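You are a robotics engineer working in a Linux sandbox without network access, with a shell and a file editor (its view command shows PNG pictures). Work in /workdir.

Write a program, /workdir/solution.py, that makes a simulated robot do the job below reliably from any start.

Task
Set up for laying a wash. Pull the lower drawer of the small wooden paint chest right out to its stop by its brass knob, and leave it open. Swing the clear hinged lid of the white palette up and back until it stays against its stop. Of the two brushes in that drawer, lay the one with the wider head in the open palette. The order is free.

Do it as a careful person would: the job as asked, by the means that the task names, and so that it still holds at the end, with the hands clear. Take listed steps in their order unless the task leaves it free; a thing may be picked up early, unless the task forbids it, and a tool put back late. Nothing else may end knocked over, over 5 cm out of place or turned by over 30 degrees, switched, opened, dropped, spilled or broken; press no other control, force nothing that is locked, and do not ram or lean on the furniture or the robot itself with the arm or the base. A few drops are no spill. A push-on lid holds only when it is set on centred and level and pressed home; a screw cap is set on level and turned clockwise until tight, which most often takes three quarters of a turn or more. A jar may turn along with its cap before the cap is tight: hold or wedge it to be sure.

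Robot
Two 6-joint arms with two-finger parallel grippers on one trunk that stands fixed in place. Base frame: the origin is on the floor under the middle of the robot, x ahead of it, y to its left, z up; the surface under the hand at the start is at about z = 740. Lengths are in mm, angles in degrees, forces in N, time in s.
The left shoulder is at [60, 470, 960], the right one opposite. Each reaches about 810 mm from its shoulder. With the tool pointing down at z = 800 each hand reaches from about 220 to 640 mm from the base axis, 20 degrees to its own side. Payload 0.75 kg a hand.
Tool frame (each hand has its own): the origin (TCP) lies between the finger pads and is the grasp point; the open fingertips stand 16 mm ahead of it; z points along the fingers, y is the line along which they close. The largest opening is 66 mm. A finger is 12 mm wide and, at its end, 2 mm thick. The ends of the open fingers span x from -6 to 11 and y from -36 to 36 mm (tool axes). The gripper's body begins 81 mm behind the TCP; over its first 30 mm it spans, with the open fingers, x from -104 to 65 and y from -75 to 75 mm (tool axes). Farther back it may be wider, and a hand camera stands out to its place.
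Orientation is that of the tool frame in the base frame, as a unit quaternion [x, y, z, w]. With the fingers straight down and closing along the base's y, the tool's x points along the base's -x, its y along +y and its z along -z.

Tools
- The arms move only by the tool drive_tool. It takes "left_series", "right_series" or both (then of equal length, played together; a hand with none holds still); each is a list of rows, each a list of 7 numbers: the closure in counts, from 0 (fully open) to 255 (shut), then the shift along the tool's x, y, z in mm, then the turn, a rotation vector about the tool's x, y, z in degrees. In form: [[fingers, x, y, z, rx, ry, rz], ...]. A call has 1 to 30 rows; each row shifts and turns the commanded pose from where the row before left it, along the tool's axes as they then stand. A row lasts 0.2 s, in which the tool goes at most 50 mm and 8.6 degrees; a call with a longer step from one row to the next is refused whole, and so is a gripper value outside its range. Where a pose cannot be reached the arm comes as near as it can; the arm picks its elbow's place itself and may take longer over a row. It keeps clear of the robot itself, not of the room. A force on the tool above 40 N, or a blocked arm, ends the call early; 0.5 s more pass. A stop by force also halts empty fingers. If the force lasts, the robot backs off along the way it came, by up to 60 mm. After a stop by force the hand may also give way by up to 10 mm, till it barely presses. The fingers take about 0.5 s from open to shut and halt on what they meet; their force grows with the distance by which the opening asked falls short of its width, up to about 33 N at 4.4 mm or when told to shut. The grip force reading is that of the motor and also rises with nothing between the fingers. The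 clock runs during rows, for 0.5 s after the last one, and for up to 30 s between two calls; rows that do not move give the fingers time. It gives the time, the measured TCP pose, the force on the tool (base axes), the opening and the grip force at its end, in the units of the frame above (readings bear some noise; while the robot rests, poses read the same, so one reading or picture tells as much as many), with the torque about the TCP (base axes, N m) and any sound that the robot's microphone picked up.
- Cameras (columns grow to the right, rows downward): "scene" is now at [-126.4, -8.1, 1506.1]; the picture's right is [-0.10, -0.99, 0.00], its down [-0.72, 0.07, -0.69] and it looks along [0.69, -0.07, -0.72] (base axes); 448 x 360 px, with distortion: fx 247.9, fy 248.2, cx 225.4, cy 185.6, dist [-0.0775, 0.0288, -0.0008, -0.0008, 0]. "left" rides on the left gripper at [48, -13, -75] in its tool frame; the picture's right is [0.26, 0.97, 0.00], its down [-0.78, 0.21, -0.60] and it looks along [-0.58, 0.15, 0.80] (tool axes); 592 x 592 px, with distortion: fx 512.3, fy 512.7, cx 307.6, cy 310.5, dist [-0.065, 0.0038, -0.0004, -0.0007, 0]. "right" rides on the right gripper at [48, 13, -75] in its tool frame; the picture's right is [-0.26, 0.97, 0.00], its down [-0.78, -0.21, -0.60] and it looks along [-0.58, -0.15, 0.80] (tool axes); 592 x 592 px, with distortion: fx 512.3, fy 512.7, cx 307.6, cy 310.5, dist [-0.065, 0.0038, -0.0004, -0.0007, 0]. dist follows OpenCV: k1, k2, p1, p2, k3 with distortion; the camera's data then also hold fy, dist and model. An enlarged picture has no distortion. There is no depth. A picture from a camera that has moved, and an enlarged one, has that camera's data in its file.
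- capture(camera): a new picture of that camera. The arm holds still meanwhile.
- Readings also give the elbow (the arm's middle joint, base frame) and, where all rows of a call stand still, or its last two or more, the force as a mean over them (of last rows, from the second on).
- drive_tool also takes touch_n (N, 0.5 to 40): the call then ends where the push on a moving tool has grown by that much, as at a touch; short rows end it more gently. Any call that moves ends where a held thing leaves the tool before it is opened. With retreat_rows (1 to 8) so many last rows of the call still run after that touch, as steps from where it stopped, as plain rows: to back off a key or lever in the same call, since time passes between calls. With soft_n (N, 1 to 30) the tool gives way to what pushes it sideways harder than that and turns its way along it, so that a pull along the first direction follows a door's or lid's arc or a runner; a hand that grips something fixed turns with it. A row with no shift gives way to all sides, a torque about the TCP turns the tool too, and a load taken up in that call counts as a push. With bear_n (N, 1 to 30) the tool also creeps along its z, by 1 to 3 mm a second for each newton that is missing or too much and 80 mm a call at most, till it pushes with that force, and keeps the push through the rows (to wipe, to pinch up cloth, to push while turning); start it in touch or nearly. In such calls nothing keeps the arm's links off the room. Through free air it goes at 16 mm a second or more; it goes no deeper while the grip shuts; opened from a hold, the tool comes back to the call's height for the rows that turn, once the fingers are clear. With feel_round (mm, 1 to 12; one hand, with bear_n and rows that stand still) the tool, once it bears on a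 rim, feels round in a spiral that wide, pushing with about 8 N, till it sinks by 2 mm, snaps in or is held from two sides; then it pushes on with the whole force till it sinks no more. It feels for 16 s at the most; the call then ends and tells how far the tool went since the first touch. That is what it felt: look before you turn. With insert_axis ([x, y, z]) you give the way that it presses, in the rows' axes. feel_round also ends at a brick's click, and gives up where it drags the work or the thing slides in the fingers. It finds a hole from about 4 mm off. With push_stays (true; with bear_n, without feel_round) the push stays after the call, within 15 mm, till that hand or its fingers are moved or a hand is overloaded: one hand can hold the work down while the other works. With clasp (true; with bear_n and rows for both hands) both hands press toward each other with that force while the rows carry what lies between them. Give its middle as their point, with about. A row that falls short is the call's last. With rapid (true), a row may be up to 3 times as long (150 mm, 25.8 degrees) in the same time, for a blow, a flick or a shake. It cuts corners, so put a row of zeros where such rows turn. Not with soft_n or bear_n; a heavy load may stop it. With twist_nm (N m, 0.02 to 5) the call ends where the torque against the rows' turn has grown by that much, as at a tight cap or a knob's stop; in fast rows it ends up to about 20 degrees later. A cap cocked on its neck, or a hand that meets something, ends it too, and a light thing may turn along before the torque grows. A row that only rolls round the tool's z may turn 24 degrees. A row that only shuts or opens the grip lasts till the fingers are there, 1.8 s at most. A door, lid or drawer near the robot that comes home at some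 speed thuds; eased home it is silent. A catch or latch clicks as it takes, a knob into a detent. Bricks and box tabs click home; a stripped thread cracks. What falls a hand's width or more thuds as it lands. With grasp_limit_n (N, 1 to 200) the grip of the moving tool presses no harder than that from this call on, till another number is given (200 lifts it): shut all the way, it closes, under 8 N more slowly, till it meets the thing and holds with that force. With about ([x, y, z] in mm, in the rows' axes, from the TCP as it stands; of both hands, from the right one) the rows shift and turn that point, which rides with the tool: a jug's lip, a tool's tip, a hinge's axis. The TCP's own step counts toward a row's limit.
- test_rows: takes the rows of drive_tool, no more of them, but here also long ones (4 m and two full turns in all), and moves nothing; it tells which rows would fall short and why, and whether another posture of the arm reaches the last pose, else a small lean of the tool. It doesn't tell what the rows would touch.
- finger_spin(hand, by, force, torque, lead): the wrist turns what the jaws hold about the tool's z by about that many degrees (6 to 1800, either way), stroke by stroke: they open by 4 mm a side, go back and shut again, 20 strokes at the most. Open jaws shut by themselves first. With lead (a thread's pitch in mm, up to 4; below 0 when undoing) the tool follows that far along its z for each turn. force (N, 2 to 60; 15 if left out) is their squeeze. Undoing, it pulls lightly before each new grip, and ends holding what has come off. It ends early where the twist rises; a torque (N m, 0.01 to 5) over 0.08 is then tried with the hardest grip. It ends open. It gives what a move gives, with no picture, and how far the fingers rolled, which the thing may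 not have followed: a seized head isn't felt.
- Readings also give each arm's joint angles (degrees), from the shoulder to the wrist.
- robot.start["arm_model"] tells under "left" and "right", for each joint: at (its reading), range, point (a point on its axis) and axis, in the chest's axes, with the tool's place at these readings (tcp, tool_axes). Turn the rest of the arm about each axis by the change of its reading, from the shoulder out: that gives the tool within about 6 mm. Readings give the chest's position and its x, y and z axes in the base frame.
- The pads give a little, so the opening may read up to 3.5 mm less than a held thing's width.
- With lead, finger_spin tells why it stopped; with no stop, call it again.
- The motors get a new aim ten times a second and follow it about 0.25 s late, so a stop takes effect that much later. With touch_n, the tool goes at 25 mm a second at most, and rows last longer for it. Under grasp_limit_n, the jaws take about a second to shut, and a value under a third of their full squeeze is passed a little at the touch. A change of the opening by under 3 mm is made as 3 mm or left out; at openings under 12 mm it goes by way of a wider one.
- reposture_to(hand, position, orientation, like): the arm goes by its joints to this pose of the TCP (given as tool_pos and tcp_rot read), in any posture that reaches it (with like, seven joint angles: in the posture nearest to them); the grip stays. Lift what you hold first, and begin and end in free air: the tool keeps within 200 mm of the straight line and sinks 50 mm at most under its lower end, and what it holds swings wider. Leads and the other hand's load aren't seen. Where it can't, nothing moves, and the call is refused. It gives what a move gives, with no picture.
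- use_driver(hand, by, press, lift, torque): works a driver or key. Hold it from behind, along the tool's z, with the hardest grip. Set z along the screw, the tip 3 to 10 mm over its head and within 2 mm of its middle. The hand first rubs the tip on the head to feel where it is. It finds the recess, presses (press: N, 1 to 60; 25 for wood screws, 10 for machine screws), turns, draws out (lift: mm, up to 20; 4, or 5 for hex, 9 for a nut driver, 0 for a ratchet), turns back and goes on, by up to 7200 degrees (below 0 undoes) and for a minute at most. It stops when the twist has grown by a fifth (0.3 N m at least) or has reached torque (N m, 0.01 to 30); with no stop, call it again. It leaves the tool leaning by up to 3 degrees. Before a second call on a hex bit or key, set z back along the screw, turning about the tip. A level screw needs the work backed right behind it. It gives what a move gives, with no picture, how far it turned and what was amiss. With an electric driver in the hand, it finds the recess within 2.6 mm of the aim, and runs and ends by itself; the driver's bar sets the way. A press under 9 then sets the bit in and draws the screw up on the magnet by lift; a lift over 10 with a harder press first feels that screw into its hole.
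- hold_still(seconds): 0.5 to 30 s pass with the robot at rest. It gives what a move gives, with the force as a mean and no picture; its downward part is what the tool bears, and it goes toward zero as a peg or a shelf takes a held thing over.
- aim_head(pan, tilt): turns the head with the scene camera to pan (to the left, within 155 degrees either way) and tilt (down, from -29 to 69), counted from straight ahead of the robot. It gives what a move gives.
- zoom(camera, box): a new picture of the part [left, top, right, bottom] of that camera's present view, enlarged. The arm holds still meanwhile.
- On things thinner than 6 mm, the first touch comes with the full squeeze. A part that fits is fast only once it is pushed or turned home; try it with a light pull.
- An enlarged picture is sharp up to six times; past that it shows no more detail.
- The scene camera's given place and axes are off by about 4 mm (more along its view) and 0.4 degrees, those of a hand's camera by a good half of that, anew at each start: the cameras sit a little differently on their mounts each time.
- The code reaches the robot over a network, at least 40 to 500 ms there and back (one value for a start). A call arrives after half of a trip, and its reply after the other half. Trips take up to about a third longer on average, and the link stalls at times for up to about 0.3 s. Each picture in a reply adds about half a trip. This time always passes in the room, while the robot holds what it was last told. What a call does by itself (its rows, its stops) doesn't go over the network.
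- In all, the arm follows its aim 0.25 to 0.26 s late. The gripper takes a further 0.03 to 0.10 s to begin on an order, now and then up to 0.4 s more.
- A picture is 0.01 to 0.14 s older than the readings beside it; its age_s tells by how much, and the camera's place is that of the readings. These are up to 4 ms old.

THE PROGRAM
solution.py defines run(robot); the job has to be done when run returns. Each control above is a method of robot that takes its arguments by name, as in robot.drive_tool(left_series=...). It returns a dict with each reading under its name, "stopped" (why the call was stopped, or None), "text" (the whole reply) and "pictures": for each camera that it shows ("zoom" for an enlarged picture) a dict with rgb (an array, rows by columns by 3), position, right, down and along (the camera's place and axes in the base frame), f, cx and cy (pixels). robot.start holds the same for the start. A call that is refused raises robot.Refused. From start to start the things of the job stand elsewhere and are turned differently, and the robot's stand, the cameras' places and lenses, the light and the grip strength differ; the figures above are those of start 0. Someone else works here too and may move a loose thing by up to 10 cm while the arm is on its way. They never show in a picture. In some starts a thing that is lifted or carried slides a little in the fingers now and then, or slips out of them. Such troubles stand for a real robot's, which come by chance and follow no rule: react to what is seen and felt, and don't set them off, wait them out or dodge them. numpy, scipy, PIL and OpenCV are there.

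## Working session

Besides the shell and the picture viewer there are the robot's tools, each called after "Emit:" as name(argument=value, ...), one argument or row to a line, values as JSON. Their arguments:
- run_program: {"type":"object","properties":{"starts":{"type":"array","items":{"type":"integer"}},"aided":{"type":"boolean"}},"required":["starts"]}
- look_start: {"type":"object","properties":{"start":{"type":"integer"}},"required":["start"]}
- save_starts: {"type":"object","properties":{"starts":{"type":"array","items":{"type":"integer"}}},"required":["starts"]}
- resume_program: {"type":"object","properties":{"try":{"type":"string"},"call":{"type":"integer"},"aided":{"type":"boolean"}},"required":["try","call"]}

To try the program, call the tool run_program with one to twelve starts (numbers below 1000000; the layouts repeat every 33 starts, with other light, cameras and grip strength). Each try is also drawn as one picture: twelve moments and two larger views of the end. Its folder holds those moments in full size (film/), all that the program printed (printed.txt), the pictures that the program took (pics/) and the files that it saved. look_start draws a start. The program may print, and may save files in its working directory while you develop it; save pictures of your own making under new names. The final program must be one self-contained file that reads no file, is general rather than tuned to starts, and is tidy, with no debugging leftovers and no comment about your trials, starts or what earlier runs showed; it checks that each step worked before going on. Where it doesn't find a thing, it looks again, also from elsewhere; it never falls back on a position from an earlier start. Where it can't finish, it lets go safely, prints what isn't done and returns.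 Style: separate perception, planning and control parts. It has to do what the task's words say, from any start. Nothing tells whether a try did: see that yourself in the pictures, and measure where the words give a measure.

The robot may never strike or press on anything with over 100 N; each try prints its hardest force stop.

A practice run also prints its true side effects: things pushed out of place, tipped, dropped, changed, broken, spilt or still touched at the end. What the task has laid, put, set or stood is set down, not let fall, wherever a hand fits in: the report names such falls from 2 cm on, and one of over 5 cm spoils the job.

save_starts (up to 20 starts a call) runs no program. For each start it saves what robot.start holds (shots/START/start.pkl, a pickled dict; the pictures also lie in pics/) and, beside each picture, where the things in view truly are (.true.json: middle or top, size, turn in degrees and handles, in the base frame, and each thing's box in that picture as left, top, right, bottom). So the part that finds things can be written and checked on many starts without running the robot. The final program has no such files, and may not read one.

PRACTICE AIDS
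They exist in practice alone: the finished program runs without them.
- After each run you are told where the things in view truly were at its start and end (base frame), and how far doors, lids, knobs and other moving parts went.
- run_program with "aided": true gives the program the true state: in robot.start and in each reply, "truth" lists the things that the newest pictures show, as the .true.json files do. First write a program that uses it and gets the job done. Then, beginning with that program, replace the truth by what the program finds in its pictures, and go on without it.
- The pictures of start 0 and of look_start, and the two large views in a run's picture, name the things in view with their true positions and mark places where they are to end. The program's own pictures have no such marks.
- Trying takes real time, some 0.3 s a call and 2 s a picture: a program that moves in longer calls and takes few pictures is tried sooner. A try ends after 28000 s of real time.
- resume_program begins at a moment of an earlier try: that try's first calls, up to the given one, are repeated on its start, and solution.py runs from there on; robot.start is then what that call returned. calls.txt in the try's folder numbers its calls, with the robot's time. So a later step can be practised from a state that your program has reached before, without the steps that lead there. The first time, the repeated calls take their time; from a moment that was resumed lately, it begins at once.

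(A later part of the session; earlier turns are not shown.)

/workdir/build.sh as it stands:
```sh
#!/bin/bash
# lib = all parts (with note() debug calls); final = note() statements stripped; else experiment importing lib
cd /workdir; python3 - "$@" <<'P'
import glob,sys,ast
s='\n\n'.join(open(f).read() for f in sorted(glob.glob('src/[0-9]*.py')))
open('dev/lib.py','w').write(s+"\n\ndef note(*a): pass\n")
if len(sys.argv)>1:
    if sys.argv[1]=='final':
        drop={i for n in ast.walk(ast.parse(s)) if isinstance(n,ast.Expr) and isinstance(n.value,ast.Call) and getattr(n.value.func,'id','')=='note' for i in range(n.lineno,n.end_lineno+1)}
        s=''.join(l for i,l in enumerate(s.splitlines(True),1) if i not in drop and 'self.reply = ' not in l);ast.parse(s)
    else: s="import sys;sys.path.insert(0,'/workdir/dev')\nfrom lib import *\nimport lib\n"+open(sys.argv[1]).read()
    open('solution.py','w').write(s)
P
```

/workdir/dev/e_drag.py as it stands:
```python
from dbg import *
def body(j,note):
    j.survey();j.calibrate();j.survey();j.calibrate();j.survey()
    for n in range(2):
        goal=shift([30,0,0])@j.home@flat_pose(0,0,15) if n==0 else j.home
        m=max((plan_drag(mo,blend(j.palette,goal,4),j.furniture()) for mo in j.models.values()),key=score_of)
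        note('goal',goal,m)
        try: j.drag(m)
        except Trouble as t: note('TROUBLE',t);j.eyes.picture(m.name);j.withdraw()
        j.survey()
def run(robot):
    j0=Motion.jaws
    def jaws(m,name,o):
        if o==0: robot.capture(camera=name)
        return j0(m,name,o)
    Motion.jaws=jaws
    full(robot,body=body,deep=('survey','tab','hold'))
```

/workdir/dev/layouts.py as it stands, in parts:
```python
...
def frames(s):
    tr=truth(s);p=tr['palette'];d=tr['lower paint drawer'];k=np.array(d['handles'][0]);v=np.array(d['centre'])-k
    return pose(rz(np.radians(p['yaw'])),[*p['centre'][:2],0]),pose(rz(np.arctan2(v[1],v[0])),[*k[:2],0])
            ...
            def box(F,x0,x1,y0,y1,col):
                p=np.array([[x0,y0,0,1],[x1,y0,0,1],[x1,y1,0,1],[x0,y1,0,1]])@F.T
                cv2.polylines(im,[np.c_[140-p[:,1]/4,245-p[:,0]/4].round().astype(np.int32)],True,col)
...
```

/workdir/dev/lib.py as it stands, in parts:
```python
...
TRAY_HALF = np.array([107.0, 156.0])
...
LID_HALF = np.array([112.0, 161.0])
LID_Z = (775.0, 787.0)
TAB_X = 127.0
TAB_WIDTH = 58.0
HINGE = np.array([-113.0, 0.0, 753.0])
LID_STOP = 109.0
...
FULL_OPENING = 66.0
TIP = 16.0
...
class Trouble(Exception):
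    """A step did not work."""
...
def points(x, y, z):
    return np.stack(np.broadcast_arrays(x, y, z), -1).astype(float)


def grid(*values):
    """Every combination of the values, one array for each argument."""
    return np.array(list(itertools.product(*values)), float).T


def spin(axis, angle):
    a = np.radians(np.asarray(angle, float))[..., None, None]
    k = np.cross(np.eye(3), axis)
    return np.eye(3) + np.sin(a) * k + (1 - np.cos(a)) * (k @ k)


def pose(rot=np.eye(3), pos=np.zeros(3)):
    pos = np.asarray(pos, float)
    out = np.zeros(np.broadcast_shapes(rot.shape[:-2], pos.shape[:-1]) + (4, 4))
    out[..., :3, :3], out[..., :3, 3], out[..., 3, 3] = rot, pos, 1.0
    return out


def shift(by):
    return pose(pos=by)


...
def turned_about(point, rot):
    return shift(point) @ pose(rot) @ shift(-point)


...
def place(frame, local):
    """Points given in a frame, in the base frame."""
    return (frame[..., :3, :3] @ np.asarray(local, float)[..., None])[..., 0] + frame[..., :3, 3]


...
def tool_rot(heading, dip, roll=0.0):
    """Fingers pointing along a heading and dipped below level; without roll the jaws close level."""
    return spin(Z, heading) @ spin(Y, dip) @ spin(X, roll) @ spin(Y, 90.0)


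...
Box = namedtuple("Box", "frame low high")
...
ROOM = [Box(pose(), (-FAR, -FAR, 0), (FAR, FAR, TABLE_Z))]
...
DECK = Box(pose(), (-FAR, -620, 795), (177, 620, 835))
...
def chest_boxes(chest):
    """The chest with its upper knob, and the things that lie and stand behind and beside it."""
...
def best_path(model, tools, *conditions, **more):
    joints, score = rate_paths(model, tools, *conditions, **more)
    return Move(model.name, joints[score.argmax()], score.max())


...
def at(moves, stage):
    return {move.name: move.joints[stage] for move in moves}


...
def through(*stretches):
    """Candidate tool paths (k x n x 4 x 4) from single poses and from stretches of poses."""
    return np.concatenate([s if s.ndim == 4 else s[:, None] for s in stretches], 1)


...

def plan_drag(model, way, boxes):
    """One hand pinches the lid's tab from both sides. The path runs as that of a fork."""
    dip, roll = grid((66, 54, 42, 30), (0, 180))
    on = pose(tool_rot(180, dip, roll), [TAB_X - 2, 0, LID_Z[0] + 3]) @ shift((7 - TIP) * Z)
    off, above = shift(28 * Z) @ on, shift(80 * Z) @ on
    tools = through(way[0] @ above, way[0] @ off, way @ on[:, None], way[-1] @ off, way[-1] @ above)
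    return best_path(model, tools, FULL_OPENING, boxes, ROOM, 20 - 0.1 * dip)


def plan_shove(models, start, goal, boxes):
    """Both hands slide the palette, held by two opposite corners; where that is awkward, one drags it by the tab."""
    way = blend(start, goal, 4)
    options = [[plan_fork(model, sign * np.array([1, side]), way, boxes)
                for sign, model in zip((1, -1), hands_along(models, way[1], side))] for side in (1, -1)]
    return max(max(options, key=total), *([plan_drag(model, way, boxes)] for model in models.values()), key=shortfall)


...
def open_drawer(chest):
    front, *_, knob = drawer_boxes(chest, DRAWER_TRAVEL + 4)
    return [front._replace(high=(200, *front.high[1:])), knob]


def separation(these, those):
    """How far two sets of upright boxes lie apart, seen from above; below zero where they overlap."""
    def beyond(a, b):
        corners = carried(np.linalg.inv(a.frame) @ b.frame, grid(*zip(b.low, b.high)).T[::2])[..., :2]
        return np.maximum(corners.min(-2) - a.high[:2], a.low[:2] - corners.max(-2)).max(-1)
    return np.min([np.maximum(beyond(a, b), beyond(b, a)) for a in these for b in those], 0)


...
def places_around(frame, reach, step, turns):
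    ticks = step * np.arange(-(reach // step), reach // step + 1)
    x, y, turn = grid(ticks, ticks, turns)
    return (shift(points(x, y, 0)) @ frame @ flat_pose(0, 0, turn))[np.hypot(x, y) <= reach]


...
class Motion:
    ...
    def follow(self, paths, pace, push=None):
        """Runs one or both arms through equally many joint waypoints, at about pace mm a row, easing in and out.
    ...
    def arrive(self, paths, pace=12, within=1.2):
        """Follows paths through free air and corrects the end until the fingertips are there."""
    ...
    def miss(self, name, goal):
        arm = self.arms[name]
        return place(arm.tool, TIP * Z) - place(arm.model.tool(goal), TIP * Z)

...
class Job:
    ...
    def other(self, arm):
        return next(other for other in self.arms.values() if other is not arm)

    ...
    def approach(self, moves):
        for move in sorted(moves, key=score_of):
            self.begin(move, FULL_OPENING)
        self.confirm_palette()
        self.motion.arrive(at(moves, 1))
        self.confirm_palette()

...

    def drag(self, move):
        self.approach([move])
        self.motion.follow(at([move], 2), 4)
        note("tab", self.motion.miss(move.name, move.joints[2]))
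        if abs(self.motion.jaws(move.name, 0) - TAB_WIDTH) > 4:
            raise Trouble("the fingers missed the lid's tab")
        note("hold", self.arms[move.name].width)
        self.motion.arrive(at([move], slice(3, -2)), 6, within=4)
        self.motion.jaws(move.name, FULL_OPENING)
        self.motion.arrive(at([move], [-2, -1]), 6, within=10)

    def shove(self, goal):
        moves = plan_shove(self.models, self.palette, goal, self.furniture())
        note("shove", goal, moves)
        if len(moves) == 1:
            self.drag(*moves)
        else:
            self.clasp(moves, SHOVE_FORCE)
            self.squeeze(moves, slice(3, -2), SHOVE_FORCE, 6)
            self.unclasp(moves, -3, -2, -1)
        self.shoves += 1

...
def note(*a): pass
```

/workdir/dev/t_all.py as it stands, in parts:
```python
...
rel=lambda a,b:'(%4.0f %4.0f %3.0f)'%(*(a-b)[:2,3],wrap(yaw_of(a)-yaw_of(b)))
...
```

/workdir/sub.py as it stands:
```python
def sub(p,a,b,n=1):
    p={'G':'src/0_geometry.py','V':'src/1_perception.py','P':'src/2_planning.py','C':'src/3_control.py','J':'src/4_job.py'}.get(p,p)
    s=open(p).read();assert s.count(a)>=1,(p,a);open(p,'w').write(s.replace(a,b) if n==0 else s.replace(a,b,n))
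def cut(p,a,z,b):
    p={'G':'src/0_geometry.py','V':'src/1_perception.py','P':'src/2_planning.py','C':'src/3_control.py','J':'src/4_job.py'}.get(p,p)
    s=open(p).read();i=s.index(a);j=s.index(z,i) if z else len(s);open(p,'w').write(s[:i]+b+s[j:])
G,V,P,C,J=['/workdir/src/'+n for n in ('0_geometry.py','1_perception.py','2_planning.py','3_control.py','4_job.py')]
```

Emit:
run_program(
  starts=[156,139,149,158,138,161],
  aided=true,
)

```text
start 156: the program ran to its end; ended at 376 s after 140 calls; force stops 0; side effects: lower drawer was not taken as far as it goes; picture: runs/075_start156/film.png
truly, at the start (base frame, mm): lower paint drawer middle [784.0, -241.0, 769.0], slid to 0.0 (shut 0.0, open 155.0); palette lid middle [406.0, 148.0, 784.0], turned to -0.0 degrees (shut 0.0, open 109.0); palette middle [407.0, 151.0, 756.0], turned -106.0 degrees
truly, at the end (base frame, mm): lower paint drawer middle [784.0, -241.0, 769.0], slid to 0.0 (shut 0.0, open 155.0); palette lid middle [406.0, 152.0, 784.0], turned to -0.0 degrees (shut 0.0, open 109.0); palette middle [407.0, 155.0, 756.0], turned -106.0 degrees
truly, parts that move: lower paint drawer slides from 0 (shut) to 155 (open) mm: 0 at the start, 0 to 0 on the way, 0 at the end; palette lid turns from 0 (shut) to 109 (open) degrees: -0 at the start, -0 to -0 on the way, -0 at the end; upper paint drawer slides from 0 (shut) to 155 (open) mm: 0 at the start, 0 to 0 on the way, 0 at the end

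start 139: the program ran to its end; ended at 332 s after 140 calls; force stops 0; side effects: lower drawer was not taken as far as it goes; picture: runs/075_start139/film.png
truly, at the start (base frame, mm): lower paint drawer middle [784.0, -191.0, 769.0], slid to 0.0 (shut 0.0, open 155.0); palette lid middle [405.0, 184.0, 784.0], turned to -0.0 degrees (shut 0.0, open 109.0); palette middle [405.0, 181.0, 756.0], turned 90.0 degrees
truly, at the end (base frame, mm): lower paint drawer middle [784.0, -191.0, 769.0], slid to 0.0 (shut 0.0, open 155.0); palette lid middle [449.0, 173.0, 784.0], turned to -0.0 degrees (shut 0.0, open 109.0); palette middle [448.0, 170.0, 756.0], turned 84.0 degrees
truly, parts that move: lower paint drawer slides from 0 (shut) to 155 (open) mm: 0 at the start, 0 to 0 on the way, 0 at the end; palette lid turns from 0 (shut) to 109 (open) degrees: -0 at the start, -0 to -0 on the way, -0 at the end; upper paint drawer slides from 0 (shut) to 155 (open) mm: 0 at the start, 0 to 0 on the way, 0 at the end

start 149: the program ran to its end; ended at 342 s after 139 calls; force stops 0; side effects: lower drawer was not taken as far as it goes; picture: runs/075_start149/film.png
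truly, at the start (base frame, mm): lower paint drawer middle [785.0, -340.0, 769.0], slid to 0.0 (shut 0.0, open 155.0); palette lid middle [380.0, 41.0, 784.0], turned to -0.0 degrees (shut 0.0, open 109.0); palette middle [380.0, 44.0, 756.0], turned -93.0 degrees
truly, at the end (base frame, mm): lower paint drawer middle [785.0, -340.0, 769.0], slid to 0.0 (shut 0.0, open 155.0); palette lid middle [375.0, 39.0, 784.0], turned to -0.0 degrees (shut 0.0, open 109.0); palette middle [375.0, 42.0, 756.0], turned -93.0 degrees
truly, parts that move: lower paint drawer slides from 0 (shut) to 155 (open) mm: 0 at the start, 0 to 0 on the way, 0 at the end; palette lid turns from 0 (shut) to 109 (open) degrees: -0 at the start, -0 to -0 on the way, -0 at the end; upper paint drawer slides from 0 (shut) to 155 (open) mm: 0 at the start, 0 to 0 on the way, 0 at the end; easel frame turns from 0 (shut) to 7 (open) degrees: 0 at the start, 0 to 0 on the way, 0 at the end

start 158: the program ran to its end; ended at 358 s after 136 calls; force stops 0; side effects: lower drawer was not taken as far as it goes; picture: runs/075_start158/film.png
truly, at the start (base frame, mm): lower paint drawer middle [784.0, -241.0, 769.0], slid to 0.0 (shut 0.0, open 155.0); palette lid middle [391.0, -38.0, 784.0], turned to -0.0 degrees (shut 0.0, open 109.0); palette middle [391.0, -35.0, 756.0], turned -90.0 degrees
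truly, at the end (base frame, mm): lower paint drawer middle [784.0, -241.0, 769.0], slid to 0.0 (shut 0.0, open 155.0); palette lid middle [391.0, -37.0, 784.0], turned to -0.0 degrees (shut 0.0, open 109.0); palette middle [391.0, -34.0, 756.0], turned -89.0 degrees
truly, parts that move: lower paint drawer slides from 0 (shut) to 155 (open) mm: 0 at the start, 0 to 0 on the way, 0 at the end; palette lid turns from 0 (shut) to 109 (open) degrees: -0 at the start, -0 to -0 on the way, -0 at the end; upper paint drawer slides from 0 (shut) to 155 (open) mm: 0 at the start, 0 to 0 on the way, 0 at the end

start 138: the program crashed; ended at 36 s after 24 calls; force stops 0; side effects: lower drawer was not taken as far as it goes; picture: runs/075_start138/film.png
truly, at the start (base frame, mm): lower paint drawer middle [796.0, 385.0, 769.0], slid to 0.0 (shut 0.0, open 155.0); palette lid middle [290.0, 368.0, 784.0], turned to -0.0 degrees (shut 0.0, open 109.0); palette middle [291.0, 366.0, 756.0], turned 107.0 degrees
truly, at the end (base frame, mm): lower paint drawer middle [796.0, 385.0, 769.0], slid to 0.0 (shut 0.0, open 155.0); palette lid middle [290.0, 369.0, 784.0], turned to -0.0 degrees (shut 0.0, open 109.0); palette middle [291.0, 366.0, 756.0], turned 107.0 degrees; sponge middle [361.0, 813.0, 756.0]
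truly, parts that move: lower paint drawer slides from 0 (shut) to 155 (open) mm: 0 at the start, 0 to 0 on the way, 0 at the end; palette lid turns from 0 (shut) to 109 (open) degrees: -0 at the start, -0 to -0 on the way, -0 at the end
Traceback (most recent call last):
  File "solution.py", line 20, in run
    full(robot,body=body,deep=('survey','tab','hold'))
    ~~~~^^^^^^^^^^^^^^^^^^^^^^^^^^^^^^^^^^^^^^^^^^^^^^
  File "/workdir/dev/dbg.py", line 66, in full
    if body: body(Job(R()),note)
             ~~~~^^^^^^^^^^^^^^^
  File "solution.py", line 6, in body
    j.survey();j.calibrate();j.survey();j.calibrate();j.survey()
    ~~~~~~~~^^
  File "/workdir/dev/lib.py", line 1533, in survey
    self.palette = self.find_palette()
                   ~~~~~~~~~~~~~~~~~^^
  File "/workdir/dev/lib.py", line 1477, in find_palette
    raise Trouble("the palette is not to be seen")
lib.Trouble: the palette is not to be seen

start 161: the program ran to its end; ended at 301 s after 114 calls; force stops 0; side effects: lower drawer was not taken as far as it goes; picture: runs/075_start161/film.png
truly, at the start (base frame, mm): lower paint drawer middle [784.0, -241.0, 769.0], slid to 0.0 (shut 0.0, open 155.0); palette lid middle [476.0, 153.0, 784.0], turned to -0.0 degrees (shut 0.0, open 109.0); palette middle [475.0, 156.0, 756.0], turned -65.0 degrees
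truly, at the end (base frame, mm): lower paint drawer middle [784.0, -241.0, 769.0], slid to 0.0 (shut 0.0, open 155.0); palette lid middle [476.0, 153.0, 784.0], turned to -0.0 degrees (shut 0.0, open 109.0); palette middle [475.0, 156.0, 756.0], turned -65.0 degrees
truly, parts that move: lower paint drawer slides from 0 (shut) to 155 (open) mm: 0 at the start, 0 to 0 on the way, 0 at the end; palette lid turns from 0 (shut) to 109 (open) degrees: -0 at the start, -0 to -0 on the way, -0 at the end; upper paint drawer slides from 0 (shut) to 155 (open) mm: 0 at the start, 0 to 0 on the way, 0 at the end
```

```bash
cd /workdir && for s in 156 139 149 158 161 138; do echo == $s; grep -vE "^(share|confirm|tilt)" runs/075_start$s/notes.txt | tail -n +5 | sed -E 's/survey (<[^>]*>) <[^>]*> [0-9.]+ [-0-9.]+/S\1/' | cut -c1-120; done; cat runs/075_start138/notes.txt; ls runs/075_start139/pics | grep -v json | tail -20
```

```text
== 156
S<404 146 y-106.7> #52 T[407 151 756 y-106.0 t0 lid -0.0 dr 0.0]
cal 0.96 
travel 0.24 0.05 
S<404 146 y-106.6> #87 T[407 151 756 y-106.0 t0 lid -0.0 dr 0.0]
goal <434 146 y-91.7> r9 
tab [0.83 -0.16 -0.97] T[407 151 756 y-106.0 t0 lid -0.0 dr 0.0]
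hold 59.7 T[407 151 757 y-106.0 t0 lid 0.0 dr 0.0]
travel 0.23 0.05 
S<434 145 y-92.0> #112 T[437 151 756 y-92.0 t0 lid -0.0 dr 0.0]
goal <404 146 y-106.7> r9 
tab [0.24 -0.93 -1.2] T[438 154 756 y-91.0 t0 lid -0.0 dr 0.0]
hold 59.4 T[437 154 756 y-92.0 t0 lid 0.0 dr 0.0]
travel 0.23 0.06 
S<404 149 y-106.1> #137 T[407 155 756 y-106.0 t0 lid -0.0 dr 0.0]
== 139
S<407 181 y89.8> #52 T[405 181 756 y90.0 t0 lid -0.0 dr 0.0]
cal 0.94 
travel 0.23 0.05 
S<407 181 y89.8> #92 T[405 181 756 y90.0 t0 lid -0.0 dr 0.0]
goal <437 181 y104.8> l9 
tab [2.4 -1.9 9.7] T[406 180 756 y90.0 t0 lid -0.0 dr 0.0]
TROUBLE the fingers missed the lid's tab <drag> #101 
travel 0.23 0.05 
S<423 177 y87.6> #114 T[421 177 756 y87.0 t0 lid -0.0 dr 0.0]
goal <407 181 y89.8> l9 
tab [2.4 -1.6 8.8] T[422 176 756 y87.0 t0 lid -0.0 dr 0.0]
TROUBLE the fingers missed the lid's tab <drag> #124 
travel 0.22 0.05 
S<450 170 y84.3> #137 T[448 170 756 y84.0 t0 lid -0.0 dr 0.0]
== 149
S<382 36 y-93.6> #50 T[380 44 756 y-93.0 t0 lid -0.0 dr 0.0]
cal 0.93 
travel 0.24 0.05 
S<382 36 y-93.6> #84 T[380 44 756 y-93.0 t0 lid -0.0 dr 0.0]
goal <412 36 y-78.6> r9 
tab [1.4 -0.24 1.2] T[380 44 756 y-93.0 t0 lid -0.0 dr 0.0]
hold 59.5 T[380 44 756 y-93.0 t0 lid -0.0 dr 0.0]
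travel 0.25 0.05 
S<411 38 y-79.1> #107 T[409 47 756 y-79.0 t0 lid -0.0 dr 0.0]
goal <382 36 y-93.6> r9 
tab [0.04 0.99 5.0] T[409 47 756 y-79.0 t0 lid -0.0 dr 0.0]
hold 59.8 T[410 47 756 y-79.0 t0 lid 0.0 dr 0.0]
travel 0.25 0.04 
S<376 34 y-93.7> #136 T[375 42 756 y-93.0 t0 lid -0.0 dr 0.0]
== 158
S<391 -33 y-89.8> #51 T[391 -35 756 y-90.0 t0 lid -0.0 dr 0.0]
cal 0.94 
travel 0.22 0.04 
S<391 -33 y-89.8> #83 T[391 -35 756 y-90.0 t0 lid -0.0 dr 0.0]
goal <421 -33 y-74.8> r9 
tab [-0.68 0.98 0.09] T[391 -35 756 y-90.0 t0 lid -0.0 dr 0.0]
hold 59.6 T[391 -35 756 y-90.0 t0 lid 0.0 dr 0.0]
travel 0.23 0.04 
S<425 -34 y-75.2> #107 T[424 -37 756 y-75.0 t0 lid -0.0 dr 0.0]
goal <391 -33 y-89.8> r9 
tab [-0.81 -1.0 1.3] T[424 -37 756 y-75.0 t0 lid -0.0 dr 0.0]
hold 59.6 T[424 -37 756 y-76.0 t0 lid 0.0 dr 0.0]
travel 0.22 0.05 
S<391 -31 y-89.1> #133 T[391 -34 756 y-89.0 t0 lid -0.0 dr 0.0]
== 161
S<465 167 y-63.9> #52 T[475 156 756 y-65.0 t0 lid -0.0 dr 0.0]
cal 0.91 
travel 0.23 0.05 
S<465 167 y-63.9> #93 T[475 156 756 y-65.0 t0 lid -0.0 dr 0.0]
goal <495 167 y-48.9> l-inf 
TROUBLE the next move is out of reach <drag approach begin> #94 
travel 0.24 0.05 
S<465 167 y-64.0> #103 T[475 156 756 y-65.0 t0 lid -0.0 dr 0.0]
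goal <465 167 y-63.9> l-inf 
TROUBLE the next move is out of reach <drag approach begin> #104 
travel 0.24 0.04 
S<465 167 y-64.0> #113 T[475 156 756 y-65.0 t0 lid -0.0 dr 0.0]
== 138
share 0.42 <619 824 y-40.0> <603 806 y-38.2> 
share 0.47 <540 818 y47.0> <539 794 y-128.6> 
share 0.50 <286 370 y-73.0> <326 378 y-73.0> 
share 0.58 <1069 401 y-43.0> <1061 382 y-39.5> 
share 0.35 <1061 382 y-39.5> <1055 385 y-39.4> 
share 0.33 <1061 383 y-39.5> <1053 385 y-39.4> 
share 0 None None 
share 0 None None 
128_left.png
136_zoom.png
137_zoom.png
138_scene.png
139_zoom.png
140_zoom.png
141_zoom.png
142_scene.png
146_zoom.png
148_zoom.png
151_scene.png
152_left.png
154_left.png
162_zoom.png
163_zoom.png
164_scene.png
165_zoom.png
166_zoom.png
167_zoom.png
168_scene.png
```

```bash
cd /workdir; sed -n 1,260p src/1_perception.py
```

```text
# ======================================================================================
# Perception: from pictures to poses
# ======================================================================================


class View:
    """One picture with its camera."""

    def __init__(self, picture):
        u, _, vt = np.linalg.svd(np.array([picture[k] for k in ("right", "down", "along")], float).T)
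        self.rgb = np.ascontiguousarray(picture["rgb"], np.uint8)
        self.pose = pose(u @ vt, picture["position"])
        self.focal = np.array([picture["f"], picture.get("fy") or picture["f"]], float)
        self.centre = np.array([picture["cx"], picture["cy"]], float)
        self.size = np.array(self.rgb.shape[1::-1])
        self.dist = np.zeros(5) if picture.get("dist") is None else np.array(picture["dist"], float)

    @property
    def position(self):
        return self.pose[:3, 3]

    def _distort(self, xy):
        k1, k2, p1, p2 = self.dist[:4]
        x, y = xy[..., 0], xy[..., 1]
        r = np.minimum(x * x + y * y, 2.5)
        gain = 1 + k1 * r + k2 * r * r
        return np.stack([x * gain + 2 * p1 * x * y + p2 * (r + 2 * x * x),
                         y * gain + 2 * p2 * x * y + p1 * (r + 2 * y * y)], -1)

    def pixels(self, spots):
        local = (spots - self.position) @ self.pose[:3, :3]
        xy = np.clip(local[..., :2] / np.maximum(local[..., 2:], 1.0), -5, 5)
        return self._distort(xy) * self.focal + self.centre

    def rays(self, pixels):
        seen = (np.asarray(pixels, float) - self.centre) / self.focal
        xy = seen
        for _ in range(6):
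            xy = xy + seen - self._distort(xy)
        return unit(points(xy[..., 0], xy[..., 1], 1.0) @ self.pose[:3, :3].T)

    def colours(self, spots):
        """The colours seen at a two-dimensional array of places; NaN outside the picture."""
        uv = self.pixels(spots).astype(np.float32)
        return cv2.remap(self.rgb.astype(np.float32), uv[..., 0], uv[..., 1], cv2.INTER_LINEAR,
                         borderValue=(np.nan,) * 3)

    def box_around(self, spots):
        """A part of the picture, of the picture's own shape, that holds these places."""
        uv = self.pixels(spots).reshape(-1, 2)
        half = self.size / 2 * np.clip((np.ptp(uv, axis=0) / self.size).max(), 1 / 6, 1)
        middle = np.clip((uv.min(0) + uv.max(0)) / 2, half, self.size - half)
        return [float(v) for v in (*(middle - half), *(middle + half))]


def at_height(origin, rays, z):
    return origin + rays * (z - origin[2]) / rays[..., 2:]


def lightness(rgb):
    return np.log(rgb.min(-1) + 15.0)


def light_rectangles(view, half, z, count=3):
    """The likeliest poses of a light, level rectangle on a darker ground."""
    step, radius = 5.0, 130
    gaze = yaw_of(view.pose) + 90
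    middle = place(flat_pose(0, 0, gaze), 600 * X)
    ticks = np.arange(-radius, radius + 1) * step
    cells = np.rint(half / step).astype(int)
    found = []
    for yaw in gaze + np.arange(-90, 90, 3.0):
        frame = flat_pose(middle[0], middle[1], yaw)
        top = np.log(view.colours(place(frame, points(ticks[:, None], ticks, z))).mean(-1) + 15)
        sides = []
        for axis, sign in itertools.product((0, 1), (1, -1)):
            slope = np.nan_to_num(ndimage.gaussian_filter1d(top, 1.3, axis, order=1))
            edge = ndimage.uniform_filter1d(np.clip(sign * slope, -0.02, 0.08), 2 * cells[1 - axis], 1 - axis)
            sides.append(np.roll(ndimage.maximum_filter1d(edge, 3, axis), sign * cells[axis], axis))
        score = ndimage.gaussian_filter(np.sum(sides, 0), 1.0)
        i, j = np.unravel_index(score.argmax(), score.shape)
        found.append((score[i, j], frame @ flat_pose(ticks[i], ticks[j], 0)))
    best = []
    for _, frame in sorted(found, key=lambda item: -item[0]):
        if all(apart(frame, other)[0] > 40 or apart(frame, other)[1] > 8 for other in best):
            best.append(frame)
    return best[:count]


# ---- the palette ----

RimMarks = namedtuple("RimMarks", "origin rays normals")
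RIM_STRETCHES = 88


def mark_rim(view, palette, search):
    """Sight lines to the bright bead of the tray's rim, near where this pose puts it."""
    across = np.arange(-search - 5, search + 5.1, 0.25)
    spots, normals = [], []
    for normal in (X, -X, Y, -Y):
        along = np.cross(Z, normal)
        out, length = abs(normal[:2]) @ RIM_HALF, abs(along[:2]) @ RIM_HALF
        count = int(length // 10 - 1.5) * 2
        stations = (np.arange(count * 5) - count * 2.5 + 0.5) * 2
        strip = place(palette, RIM_Z * Z + stations[:, None, None] * along + (out + across)[:, None] * normal)
        profiles = np.median(lightness(view.colours(strip)).reshape(count, 5, -1), 1)
        slope = np.nan_to_num(ndimage.gaussian_filter1d(profiles, 2.5, order=1)) * 4
        rise, fall = np.maximum(slope, 0), np.maximum(-slope, 0)
        ridge = np.max([np.sqrt(np.roll(rise, k, 1) * np.roll(fall, -k, 1)) for k in range(7, 12)], 0)
        ridge = ndimage.gaussian_filter1d(ridge, 1.5) * (abs(across) <= search)
        for i in np.flatnonzero(ridge.max(1) > 0.025):
            spots.append(strip[5 * i + 2, ridge[i].argmax()])
            normals.append(normal[:2])
    return RimMarks(view.position, np.reshape(spots, (-1, 3)) - view.position, np.reshape(normals, (-1, 2)))


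def rim_misses(marks, palette):
    origin = place(np.linalg.inv(palette), marks.origin)
    spots = at_height(origin, marks.rays @ palette[:3, :3], RIM_Z)
    return (spots[:, :2] * marks.normals).sum(1) - abs(marks.normals) @ RIM_HALF


def fit_rim(view, guess, searches=(16, 6, 3)):
    """The level pose of the tray near a guess, and the share of its rim that bears it out."""
    def moved(x):
        return shift(x[3] * unit(place(guess, RIM_Z * Z) - view.position)) @ guess @ flat_pose(*x[:3])

    x = np.zeros(4)
    for search in searches:
        marks = mark_rim(view, moved(x), search)
        x = least_squares(lambda x: np.r_[rim_misses(marks, moved(x)), x * [0.002, 0.002, 0.002, 0.05]],
                          x, loss="cauchy", f_scale=search / 8).x
    return guess @ flat_pose(*x[:3]), (abs(rim_misses(marks, moved(x))) < 1.2).sum() / RIM_STRETCHES


def paint_at(view, frame, ys, z):
    """How much the colour varies along some strips across the tray."""
    rgb = np.log(view.colours(place(frame, points(np.arange(-80, 81, 2.0), ys[:, None], z))) + 15)
    return np.nan_to_num((rgb - rgb.mean(-1, keepdims=True)).std(1)).mean()


def face_tab(view, palette):
    """The tray's pose turned so that x points at the tab: the empty brush well then lies toward +y."""
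    well = np.arange(DIVIDER_Y + 5, RIM_HALF[1] - 5, 2.0)
    return min((palette, palette @ flat_pose(0, 0, 180)),
               key=lambda frame: sum(paint_at(view, frame, well, z) for z in (TABLE_Z + 5, RIM_Z)))


def fit_tray(view, guess):
    """As fit_rim, for a rough guess. The divider looks like an end of the rim, but beyond a true end it is dark."""
    def light_beyond(frame):
        x, y = grid(np.arange(-90, 91, 4), TRAY_HALF[1] + np.arange(4, 21, 2))
        strips = [place(frame, points(x, end * y, [[TABLE_Z], [RIM_Z]])) for end in (1, -1)]
        return sum(np.nan_to_num(view.colours(strip), nan=128).mean((1, 2)).min() for strip in strips)

    shifted = fit_rim(view, guess)[0] @ shift(points(0, np.arange(-32, 33, 8), 0))
    palette, share = fit_rim(view, min(shifted, key=light_beyond))
    return face_tab(view, palette), share


def vividness(view, palette):
    """How strong the colour is at each place on the tray's floor."""
    spots = place(palette, points(np.arange(-80, 81.0), np.arange(-125, 100.0)[:, None], TRAY_FLOOR + 2))
    return np.log(cv2.GaussianBlur(np.nan_to_num(view.colours(spots)), (0, 0), 3) + 15).std(-1)


def is_unveiled(now, veiled):
    """Whether most of the paints are more vivid than they were under the shut lid."""
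    paints = veiled > np.percentile(veiled, 60)
    note("clear", 0.1 * np.median(now[paints] / veiled[paints]) * 1000)
    return np.median(now[paints] / veiled[paints]) > 1.08


def paint_features(view, palette):
    spots = points(np.arange(-160, 160, 0.7)[:, None], np.arange(-210, 210, 0.7), TABLE_Z + 6)
    grey = np.nan_to_num(view.colours(place(palette, spots))).mean(-1).astype(np.uint8)
    keys, codes = cv2.SIFT_create(contrastThreshold=0.015).detectAndCompute(grey, None)
    return np.array([spots[round(k.pt[1]), round(k.pt[0])] for k in keys]), codes


def match_paint(reference, view, palette):
    """Places on the tray's floor (palette frame) and the hand camera's sight lines to them, or None."""
    spots, codes = paint_features(view, palette)
    if len(spots) < 20:
        return None
    pairs = {a.trainIdx: a.queryIdx for a, b in cv2.BFMatcher().knnMatch(reference[1], codes, 2)
             if a.distance < 0.8 * b.distance}
    if len(pairs) < 20:
        return None
    known, seen = reference[0][list(pairs.values())], spots[list(pairs)]
    agree = cv2.findHomography(known[:, :2], seen[:, :2], cv2.RANSAC, 4.0)[1].ravel() > 0
    if agree.sum() < 20:
        return None
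    return known[agree], place(palette, seen[agree]) - view.position


def track_paint(reference, view, palette):
    """The tray's pose from the paints on its floor, or None where too few of them show."""
    match = match_paint(reference, view, palette)
    if match is None:
        return None
    known, seen = (spots[:, 0] + 1j * spots[:, 1] for spots in (match[0], view.position + match[1]))
    turn = np.vdot(known - known.mean(), seen - seen.mean())
    middle = seen.mean() - known.mean() * turn / abs(turn)
    return flat_pose(middle.real, middle.imag, np.angle(turn, deg=True))


def is_tipped(reference, view, palette):
    """Whether the paints on its floor show the tray to be tipped up about its rear edge."""
    def misses(x):
        frame = palette @ flat_pose(*x[:3]) @ turned_about(points(-TRAY_HALF[0], 0, TABLE_Z), spin(Y, -x[3]))
        return np.cross(unit(match[1]), place(frame, match[0]) - view.position).ravel()

    match = match_paint(reference, view, palette)
    tilt = least_squares(misses, np.zeros(4), loss="soft_l1", f_scale=0.3).x[3] if match else 0.0
    note("tilt" if tilt > 0.3 or not match else "confirm level", tilt)
    return tilt > 1.5


# ---- the arms' own errors ----

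def fit_arm(name, looks, reference, palette):
    """An arm's true kinematics, from (joints, view) pairs in which its camera sees the tray.
    Also gives the share of the rim marks that the result explains."""
    spread = np.array([1.5, 0.5, 0.5, 3, 3, 3, 5, 5, 1, 1.5, 1.5, 1.5, 0.2, 0.2, 0.2])
    joints = np.array([q for q, _ in looks])
    read = ArmModel(name).tool(joints)

    def as_seen(errors):
        model = ArmModel(name, errors)
        return read @ np.linalg.inv(model.tool(joints) @ model.mount) @ palette

    def solve(misses, errors, scale):
        def cost(errors):
            m = np.concatenate(misses(as_seen(errors))) / scale
            return np.r_[0.5 * np.sign(m) * np.sqrt(np.log1p(m * m)), errors / spread]
        return least_squares(cost, errors, x_scale=spread, max_nfev=40).x

    def paint_misses(frames):
        return [(at_height(place(np.linalg.inv(f), view.position), m[1] @ f[:3, :3], TABLE_Z + 6) - m[0]).ravel()
                for f, (_, view), m in zip(frames, looks, matches) if m]

    matches = [match_paint(reference, view, palette) for _, view in looks]
    if sum(m is not None for m in matches) < 3:
        return ArmModel(name), 0.0
    errors = solve(paint_misses, np.zeros(15), 15.0)
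    for search in (6, 3):
        marks = [mark_rim(view, f, search) for (_, view), f in zip(looks, as_seen(errors))]
        errors = solve(lambda frames: list(map(rim_misses, marks, frames)), errors, search / 6)
    misses = np.concatenate(list(map(rim_misses, marks, as_seen(errors))))
    return ArmModel(name, errors), (abs(misses) < 0.8).mean()


# ---- the chest ----

def brassiness(rgb):
    red, green, blue = np.moveaxis(rgb + 4.0, -1, 0)
    return (green - blue) / (green + blue), (red - green) / (red + green)
```

```bash
cd /workdir && python3 - <<'E'
from sub import *
cut(P,'def plan_drag(','def plan_shove(','''def plan_drag(model, way, boxes):
    """One hand pinches the lid's tab, which is nearly as wide as the jaws open: it leans to set one finger against
    the tab's side, then lowers the other. The path runs: above, off, beside, against, along the way, off, above."""
    dip, roll, side = grid((66, 54, 42, 30), (0, 180), (1, -1))
    tab, aside = points(TAB_X - 2, 0, LID_Z[0] + 3), points(0, side, 0)
    on = pose(tool_rot(180, dip, roll), tab) @ shift((7 - TIP) * Z)
    leaning = turned_about(tab + aside * FULL_OPENING / 2, spin(X, -18 * side)) @ on
    entry = [shift(out * aside + up * Z) @ leaning for out, up in ((9, 80), (9, 28), (9, 0), (-4, 0))]
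    tools = through(way[0] @ through(*entry, shift(-4 * aside) @ on), way[1:] @ on[:, None],
                    way[-1] @ shift(points(0, 0, [28, 80])) @ on[:, None])
    return best_path(model, tools, FULL_OPENING, boxes, ROOM, 24 - 0.1 * dip)


''')
sub(G,'TAB_WIDTH = 58.0','TAB_WIDTH = 60.0')
cut(J,'    def drag(self, move):','    def shove(','''    def drag(self, move):
        self.approach([move])
        self.motion.arrive(at([move], 2), 5)
        self.motion.follow(at([move], [3, 4]), 4)
        note("tab", self.motion.miss(move.name, move.joints[4]))
        if abs(self.motion.jaws(move.name, 0) - TAB_WIDTH) > 4:
            raise Trouble("the fingers missed the lid's tab")
        note("hold", self.arms[move.name].width)
        self.motion.arrive(at([move], slice(5, -2)), 6, within=3)
        self.motion.jaws(move.name, FULL_OPENING)
        self.motion.arrive(at([move], [-2, -1]), 6, within=10)

''')
E
./build.sh dev/e_drag.py
cat > dev/t_eight.py <<'E'
from t_all import *
p,c=frames(8)
places=places_around(p,46,4,np.arange(-26,27,2))
mid=c@shift(140*X)
def room(places,chest):
    def behind(box):
        lean, height = np.radians(LID_STOP - 90), min(box.high[2] - HINGE[2], 2 * LID_HALF[0])
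        reach = (LID_Z[1] - HINGE[2]) / np.cos(lean) + height * np.tan(lean)
        return separation([Box(places, (HINGE[0] - reach, -LID_HALF[1], 0), (HINGE[0], LID_HALF[1], 0))], [box])
    fixed, drawer = [DECK, *chest_boxes(chest)[:3]], open_drawer(chest)
    trays = Box(places, (*-TRAY_HALF, 0), (*TRAY_HALF, 0))
    return np.min([separation([trays], drawer), *map(behind, drawer), *map(behind, fixed)], 0)
best={}
for m in places_around(mid,46,9,np.arange(-28,29,4)):
    ch=m@shift(-140*X);cs=place(np.linalg.inv(c)@ch,points(262,[-195,195],0));back=cs[:,0].max()-262
    r=room(places,ch);k=max(int(np.ceil(back/10)),0)
    if r.max()>best.get(k,(-999,))[0]: best[k]=(round(r.max()),rel(m,mid),rel(places[r.argmax()],p))
for k in sorted(best): print('back<=',10*k,best[k])
E
cd dev; time python3 t_eight.py; ls ../shots/8/pics
```

```text
back<= 0 (-32, '( -36  -27  12)', '( -12   44  16)')
back<= 10 (-21, '( -27  -36  12)', '( -12   44  16)')
back<= 20 (-9, '( -27  -36  16)', '( -12   44  20)')
back<= 30 (3, '( -27  -36  20)', '( -12   44  24)')
back<= 40 (13, '( -27  -36  24)', '( -28   36  26)')
back<= 50 (18, '(  -9  -45  20)', '( -12   44  24)')
back<= 60 (29, '(  -9  -45  24)', '( -28   36  26)')
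back<= 70 (34, '(   0  -45  24)', '( -28   36  26)')
back<= 80 (38, '(   9  -45  24)', '( -28   36  26)')
back<= 90 (40, '(   9  -45  28)', '( -28   36  26)')
back<= 100 (39, '(  27  -36  24)', '( -28   36  26)')
back<= 110 (42, '(  27  -36  28)', '( -28   36  26)')
back<= 120 (39, '(  36  -27  28)', '( -28   36  26)')
back<= 130 (29, '(  45   -9  28)', '( -28   36  26)')
000_left.json
000_left.png
000_left.true.json
000_right.json
000_right.png
000_right.true.json
000_scene.json
000_scene.png
000_scene.true.json
real	1m54.124s
user	1m54.165s
sys	0m0.060s
```

Emit:
run_program(
  starts=[139,149,156,106,108,131],
  aided=true,
)

```text
start 139: the program ran to its end; ended at 323 s after 134 calls; force stops 2, the hardest at 40 N; side effects: lower drawer was not taken as far as it goes; picture: runs/076_start139/film.png
truly, at the start (base frame, mm): lower paint drawer middle [784.0, -191.0, 769.0], slid to 0.0 (shut 0.0, open 155.0); palette lid middle [405.0, 184.0, 784.0], turned to -0.0 degrees (shut 0.0, open 109.0); palette middle [405.0, 181.0, 756.0], turned 90.0 degrees
truly, at the end (base frame, mm): lower paint drawer middle [784.0, -191.0, 769.0], slid to 0.0 (shut 0.0, open 155.0); palette lid middle [410.0, 181.0, 784.0], turned to -0.0 degrees (shut 0.0, open 109.0); palette middle [410.0, 178.0, 756.0], turned 89.0 degrees
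truly, parts that move: lower paint drawer slides from 0 (shut) to 155 (open) mm: 0 at the start, 0 to 0 on the way, 0 at the end; palette lid turns from 0 (shut) to 109 (open) degrees: -0 at the start, -0 to -0 on the way, -0 at the end; upper paint drawer slides from 0 (shut) to 155 (open) mm: 0 at the start, 0 to 0 on the way, 0 at the end

start 149: the program ran to its end; ended at 373 s after 145 calls; force stops 0; side effects: lower drawer was not taken as far as it goes; picture: runs/076_start149/film.png
truly, at the start (base frame, mm): lower paint drawer middle [785.0, -340.0, 769.0], slid to 0.0 (shut 0.0, open 155.0); palette lid middle [380.0, 41.0, 784.0], turned to -0.0 degrees (shut 0.0, open 109.0); palette middle [380.0, 44.0, 756.0], turned -93.0 degrees
truly, at the end (base frame, mm): lower paint drawer middle [785.0, -340.0, 769.0], slid to 0.0 (shut 0.0, open 155.0); palette lid middle [382.0, 40.0, 784.0], turned to -0.0 degrees (shut 0.0, open 109.0); palette middle [382.0, 43.0, 756.0], turned -95.0 degrees
truly, parts that move: lower paint drawer slides from 0 (shut) to 155 (open) mm: 0 at the start, 0 to 0 on the way, 0 at the end; palette lid turns from 0 (shut) to 109 (open) degrees: -0 at the start, -0 to -0 on the way, -0 at the end; upper paint drawer slides from 0 (shut) to 155 (open) mm: 0 at the start, 0 to 0 on the way, 0 at the end; easel frame turns from 0 (shut) to 7 (open) degrees: 0 at the start, 0 to 0 on the way, 0 at the end

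start 156: the program ran to its end; ended at 414 s after 148 calls; force stops 0; side effects: lower drawer was not taken as far as it goes; picture: runs/076_start156/film.png
truly, at the start (base frame, mm): lower paint drawer middle [784.0, -241.0, 769.0], slid to 0.0 (shut 0.0, open 155.0); palette lid middle [406.0, 148.0, 784.0], turned to -0.0 degrees (shut 0.0, open 109.0); palette middle [407.0, 151.0, 756.0], turned -106.0 degrees
truly, at the end (base frame, mm): lower paint drawer middle [784.0, -241.0, 769.0], slid to 0.0 (shut 0.0, open 155.0); palette lid middle [406.0, 148.0, 784.0], turned to -0.0 degrees (shut 0.0, open 109.0); palette middle [407.0, 151.0, 756.0], turned -106.0 degrees
truly, parts that move: lower paint drawer slides from 0 (shut) to 155 (open) mm: 0 at the start, 0 to 0 on the way, 0 at the end; palette lid turns from 0 (shut) to 109 (open) degrees: -0 at the start, -0 to -0 on the way, -0 at the end; upper paint drawer slides from 0 (shut) to 155 (open) mm: 0 at the start, 0 to 0 on the way, 0 at the end

start 106: the program ran to its end; ended at 359 s after 134 calls; force stops 2, the hardest at 41 N; side effects: lower drawer was not taken as far as it goes; picture: runs/076_start106/film.png
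truly, at the start (base frame, mm): lower paint drawer middle [784.0, -191.0, 769.0], slid to 0.0 (shut 0.0, open 155.0); palette lid middle [405.0, 184.0, 784.0], turned to -0.0 degrees (shut 0.0, open 109.0); palette middle [405.0, 181.0, 756.0], turned 90.0 degrees
truly, at the end (base frame, mm): lower paint drawer middle [784.0, -191.0, 769.0], slid to 0.0 (shut 0.0, open 155.0); palette lid middle [410.0, 182.0, 784.0], turned to -0.0 degrees (shut 0.0, open 109.0); palette middle [410.0, 179.0, 756.0], turned 89.0 degrees
truly, parts that move: lower paint drawer slides from 0 (shut) to 155 (open) mm: 0 at the start, 0 to 0 on the way, 0 at the end; palette lid turns from 0 (shut) to 109 (open) degrees: -0 at the start, -0 to -0 on the way, -0 at the end; upper paint drawer slides from 0 (shut) to 155 (open) mm: 0 at the start, 0 to 0 on the way, 0 at the end

start 108: the program ran to its end; ended at 417 s after 152 calls; force stops 0; side effects: lower drawer was not taken as far as it goes; picture: runs/076_start108/film.png
truly, at the start (base frame, mm): lower paint drawer middle [734.0, -241.0, 769.0], slid to 0.0 (shut 0.0, open 155.0); palette lid middle [404.0, 32.0, 784.0], turned to -0.0 degrees (shut 0.0, open 109.0); palette middle [405.0, 29.0, 756.0], turned 107.0 degrees
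truly, at the end (base frame, mm): lower paint drawer middle [734.0, -241.0, 769.0], slid to 0.0 (shut 0.0, open 155.0); palette lid middle [407.0, 32.0, 784.0], turned to -0.0 degrees (shut 0.0, open 109.0); palette middle [408.0, 29.0, 756.0], turned 108.0 degrees
truly, parts that move: lower paint drawer slides from 0 (shut) to 155 (open) mm: 0 at the start, 0 to 0 on the way, 0 at the end; palette lid turns from 0 (shut) to 109 (open) degrees: -0 at the start, -0 to -0 on the way, -0 at the end; upper paint drawer slides from 0 (shut) to 155 (open) mm: 0 at the start, 0 to 0 on the way, 0 at the end; easel frame turns from 0 (shut) to 7 (open) degrees: 0 at the start, 0 to 0 on the way, 0 at the end

start 131: the program ran to its end; ended at 404 s after 147 calls; force stops 2, the hardest at 40 N; side effects: lower drawer was not taken as far as it goes; picture: runs/076_start131/film.png
truly, at the start (base frame, mm): lower paint drawer middle [784.0, -191.0, 769.0], slid to 0.0 (shut 0.0, open 155.0); palette lid middle [444.0, 141.0, 784.0], turned to -0.0 degrees (shut 0.0, open 109.0); palette middle [444.0, 138.0, 756.0], turned 83.0 degrees
truly, at the end (base frame, mm): lower paint drawer middle [784.0, -191.0, 769.0], slid to 0.0 (shut 0.0, open 155.0); palette lid middle [437.0, 139.0, 784.0], turned to -0.0 degrees (shut 0.0, open 109.0); palette middle [436.0, 136.0, 756.0], turned 83.0 degrees
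truly, parts that move: lower paint drawer slides from 0 (shut) to 155 (open) mm: 0 at the start, 0 to 0 on the way, 0 at the end; palette lid turns from 0 (shut) to 109 (open) degrees: -0 at the start, -0 to -0 on the way, -0 at the end; upper paint drawer slides from 0 (shut) to 155 (open) mm: 0 at the start, 0 to 0 on the way, 0 at the end
```

View /workdir/runs/074_start140/film.png

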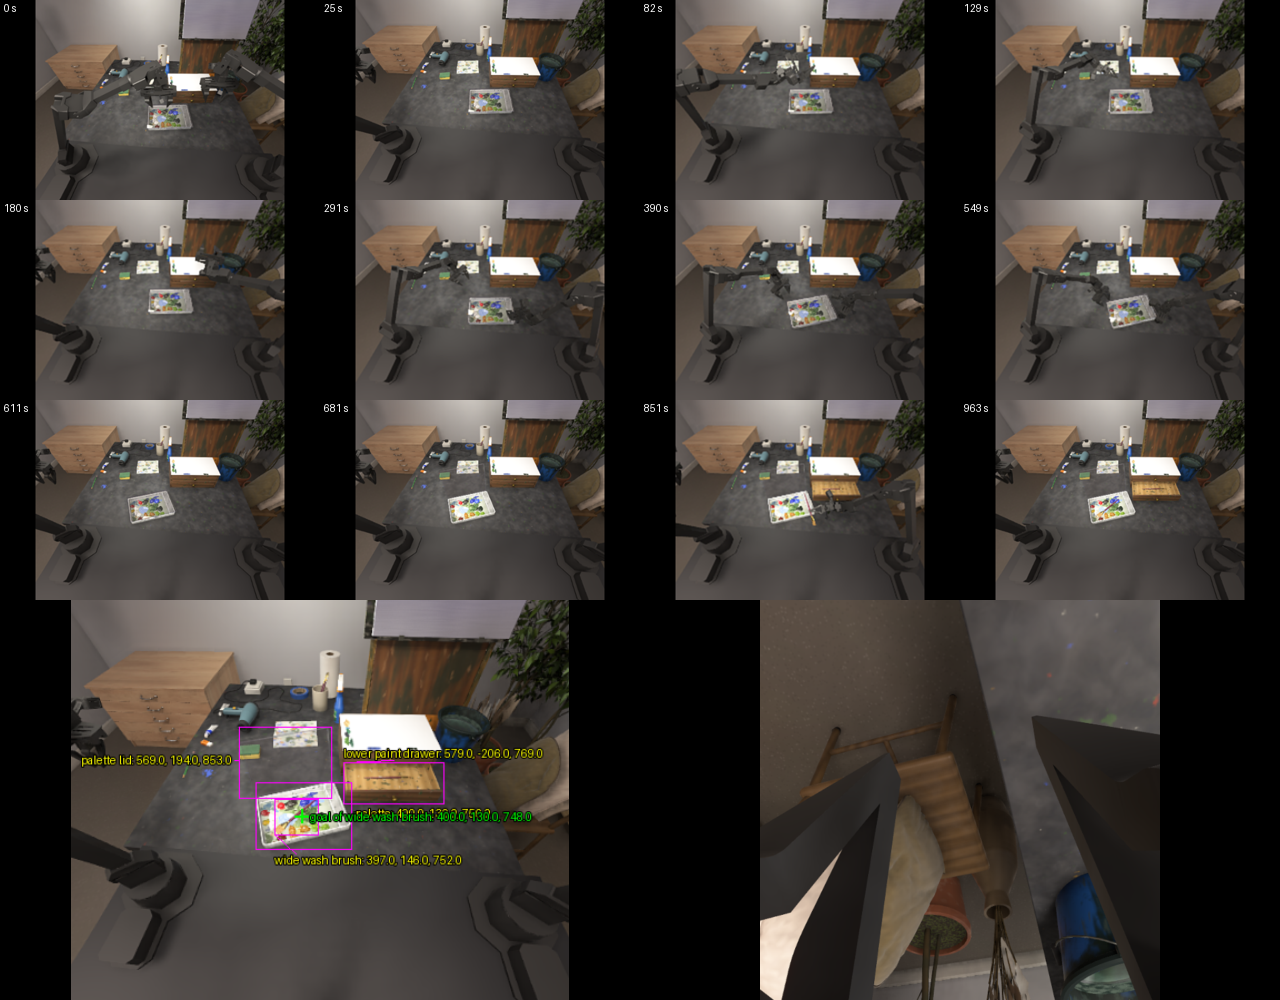

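```bash
cd /workdir; for s in 139 106 131 149 156 108; do echo == $s; grep -E "^(goal|tab|hold|TROUBLE|miss|survey)" runs/076_start$s/notes.txt | tail -n +3 | sed -E 's/survey (<[^>]*>) <[^>]*> [0-9.]+ [-0-9.]+/S\1/; s/T\[.*//' | cut -c1-160; done; sed -n 96,104p runs/076_start139/calls.txt | cut -c1-200
```

```text
== 139
S<407 181 y89.8> #91 
goal <437 181 y104.8> l5 
TROUBLE stopped in row 8 (left hand): the force on the tool passed its limit a <drag arrive follow _send> #100 
S<409 179 y89.4> #111 
goal <407 181 y89.8> l5 
miss 9.3 1.2 
miss 9.2 1.2 
TROUBLE stopped in row 4 (left hand): the force on the tool passed its limit a <drag arrive follow _send> #122 
S<411 178 y89.1> #133 
== 106
S<400 186 y89.3> #88 
goal <430 186 y104.3> l5 
miss 11.1 1.2 
miss 10.7 1.2 
miss 10.4 1.2 
TROUBLE stopped in row 8 (left hand): the force on the tool passed its limit a <drag arrive follow _send> #101 
S<402 185 y89.0> #112 
goal <400 186 y89.3> l5 
miss 9.4 1.2 
miss 9.4 1.2 
TROUBLE stopped in row 8 (left hand): the force on the tool passed its limit a <drag arrive follow _send> #122 
S<404 183 y88.6> #133 
== 131
S<450 139 y83.3> #92 
goal <480 139 y98.3> l5 
miss 9.3 1.2 
miss 10.7 1.2 
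miss 10.6 1.2 
miss 10.3 1.2 
TROUBLE stopped in row 19 (left hand): the force on the tool passed its limit  <drag follow _send> #108 
S<446 139 y83.3> #119 
goal <450 139 y83.3> l5 
miss 10.2 1.2 
miss 9.9 1.2 
miss 10.2 1.2 
TROUBLE stopped in row 19 (left hand): the force on the tool passed its limit  <drag follow _send> #135 
S<442 137 y83.1> #146 
== 149
S<382 36 y-93.6> #83 
goal <412 36 y-78.6> r5 
tab [-1.9 -2.1 -6.1] 
hold 58.4 
S<416 36 y-80.0> #111 
goal <382 36 y-93.6> r4 
tab [-1.6 -0.26 -6.3] 
hold 58.1 
S<384 35 y-95.1> #142 
== 156
S<404 146 y-106.6> #87 
goal <434 146 y-91.7> r5 
tab [-0.08 -1.1 1.2] 
hold 59.7 
S<434 148 y-91.6> #116 
goal <404 146 y-106.7> r6 
tab [-1.6 0.48 0.92] 
hold 59.7 
S<404 146 y-106.4> #145 
== 108
S<400 24 y106.5> #87 
goal <430 24 y121.5> l3 
tab [-0.36 -0.27 2.4] 
hold 59.6 
S<424 19 y119.0> #118 
goal <400 24 y106.5> l2 
tab [-0.18 -0.29 0.14] 
hold 59.8 
S<403 25 y107.8> #149 
96 251.2 s drive_tool
97 251.3 s zoom
98 255.4 s drive_tool
99 258.1 s drive_tool
100 260.2 s drive_tool
101 260.4 s capture
102 266.1 s drive_tool
103 268.3 s drive_tool
104 272.0 s drive_tool
```

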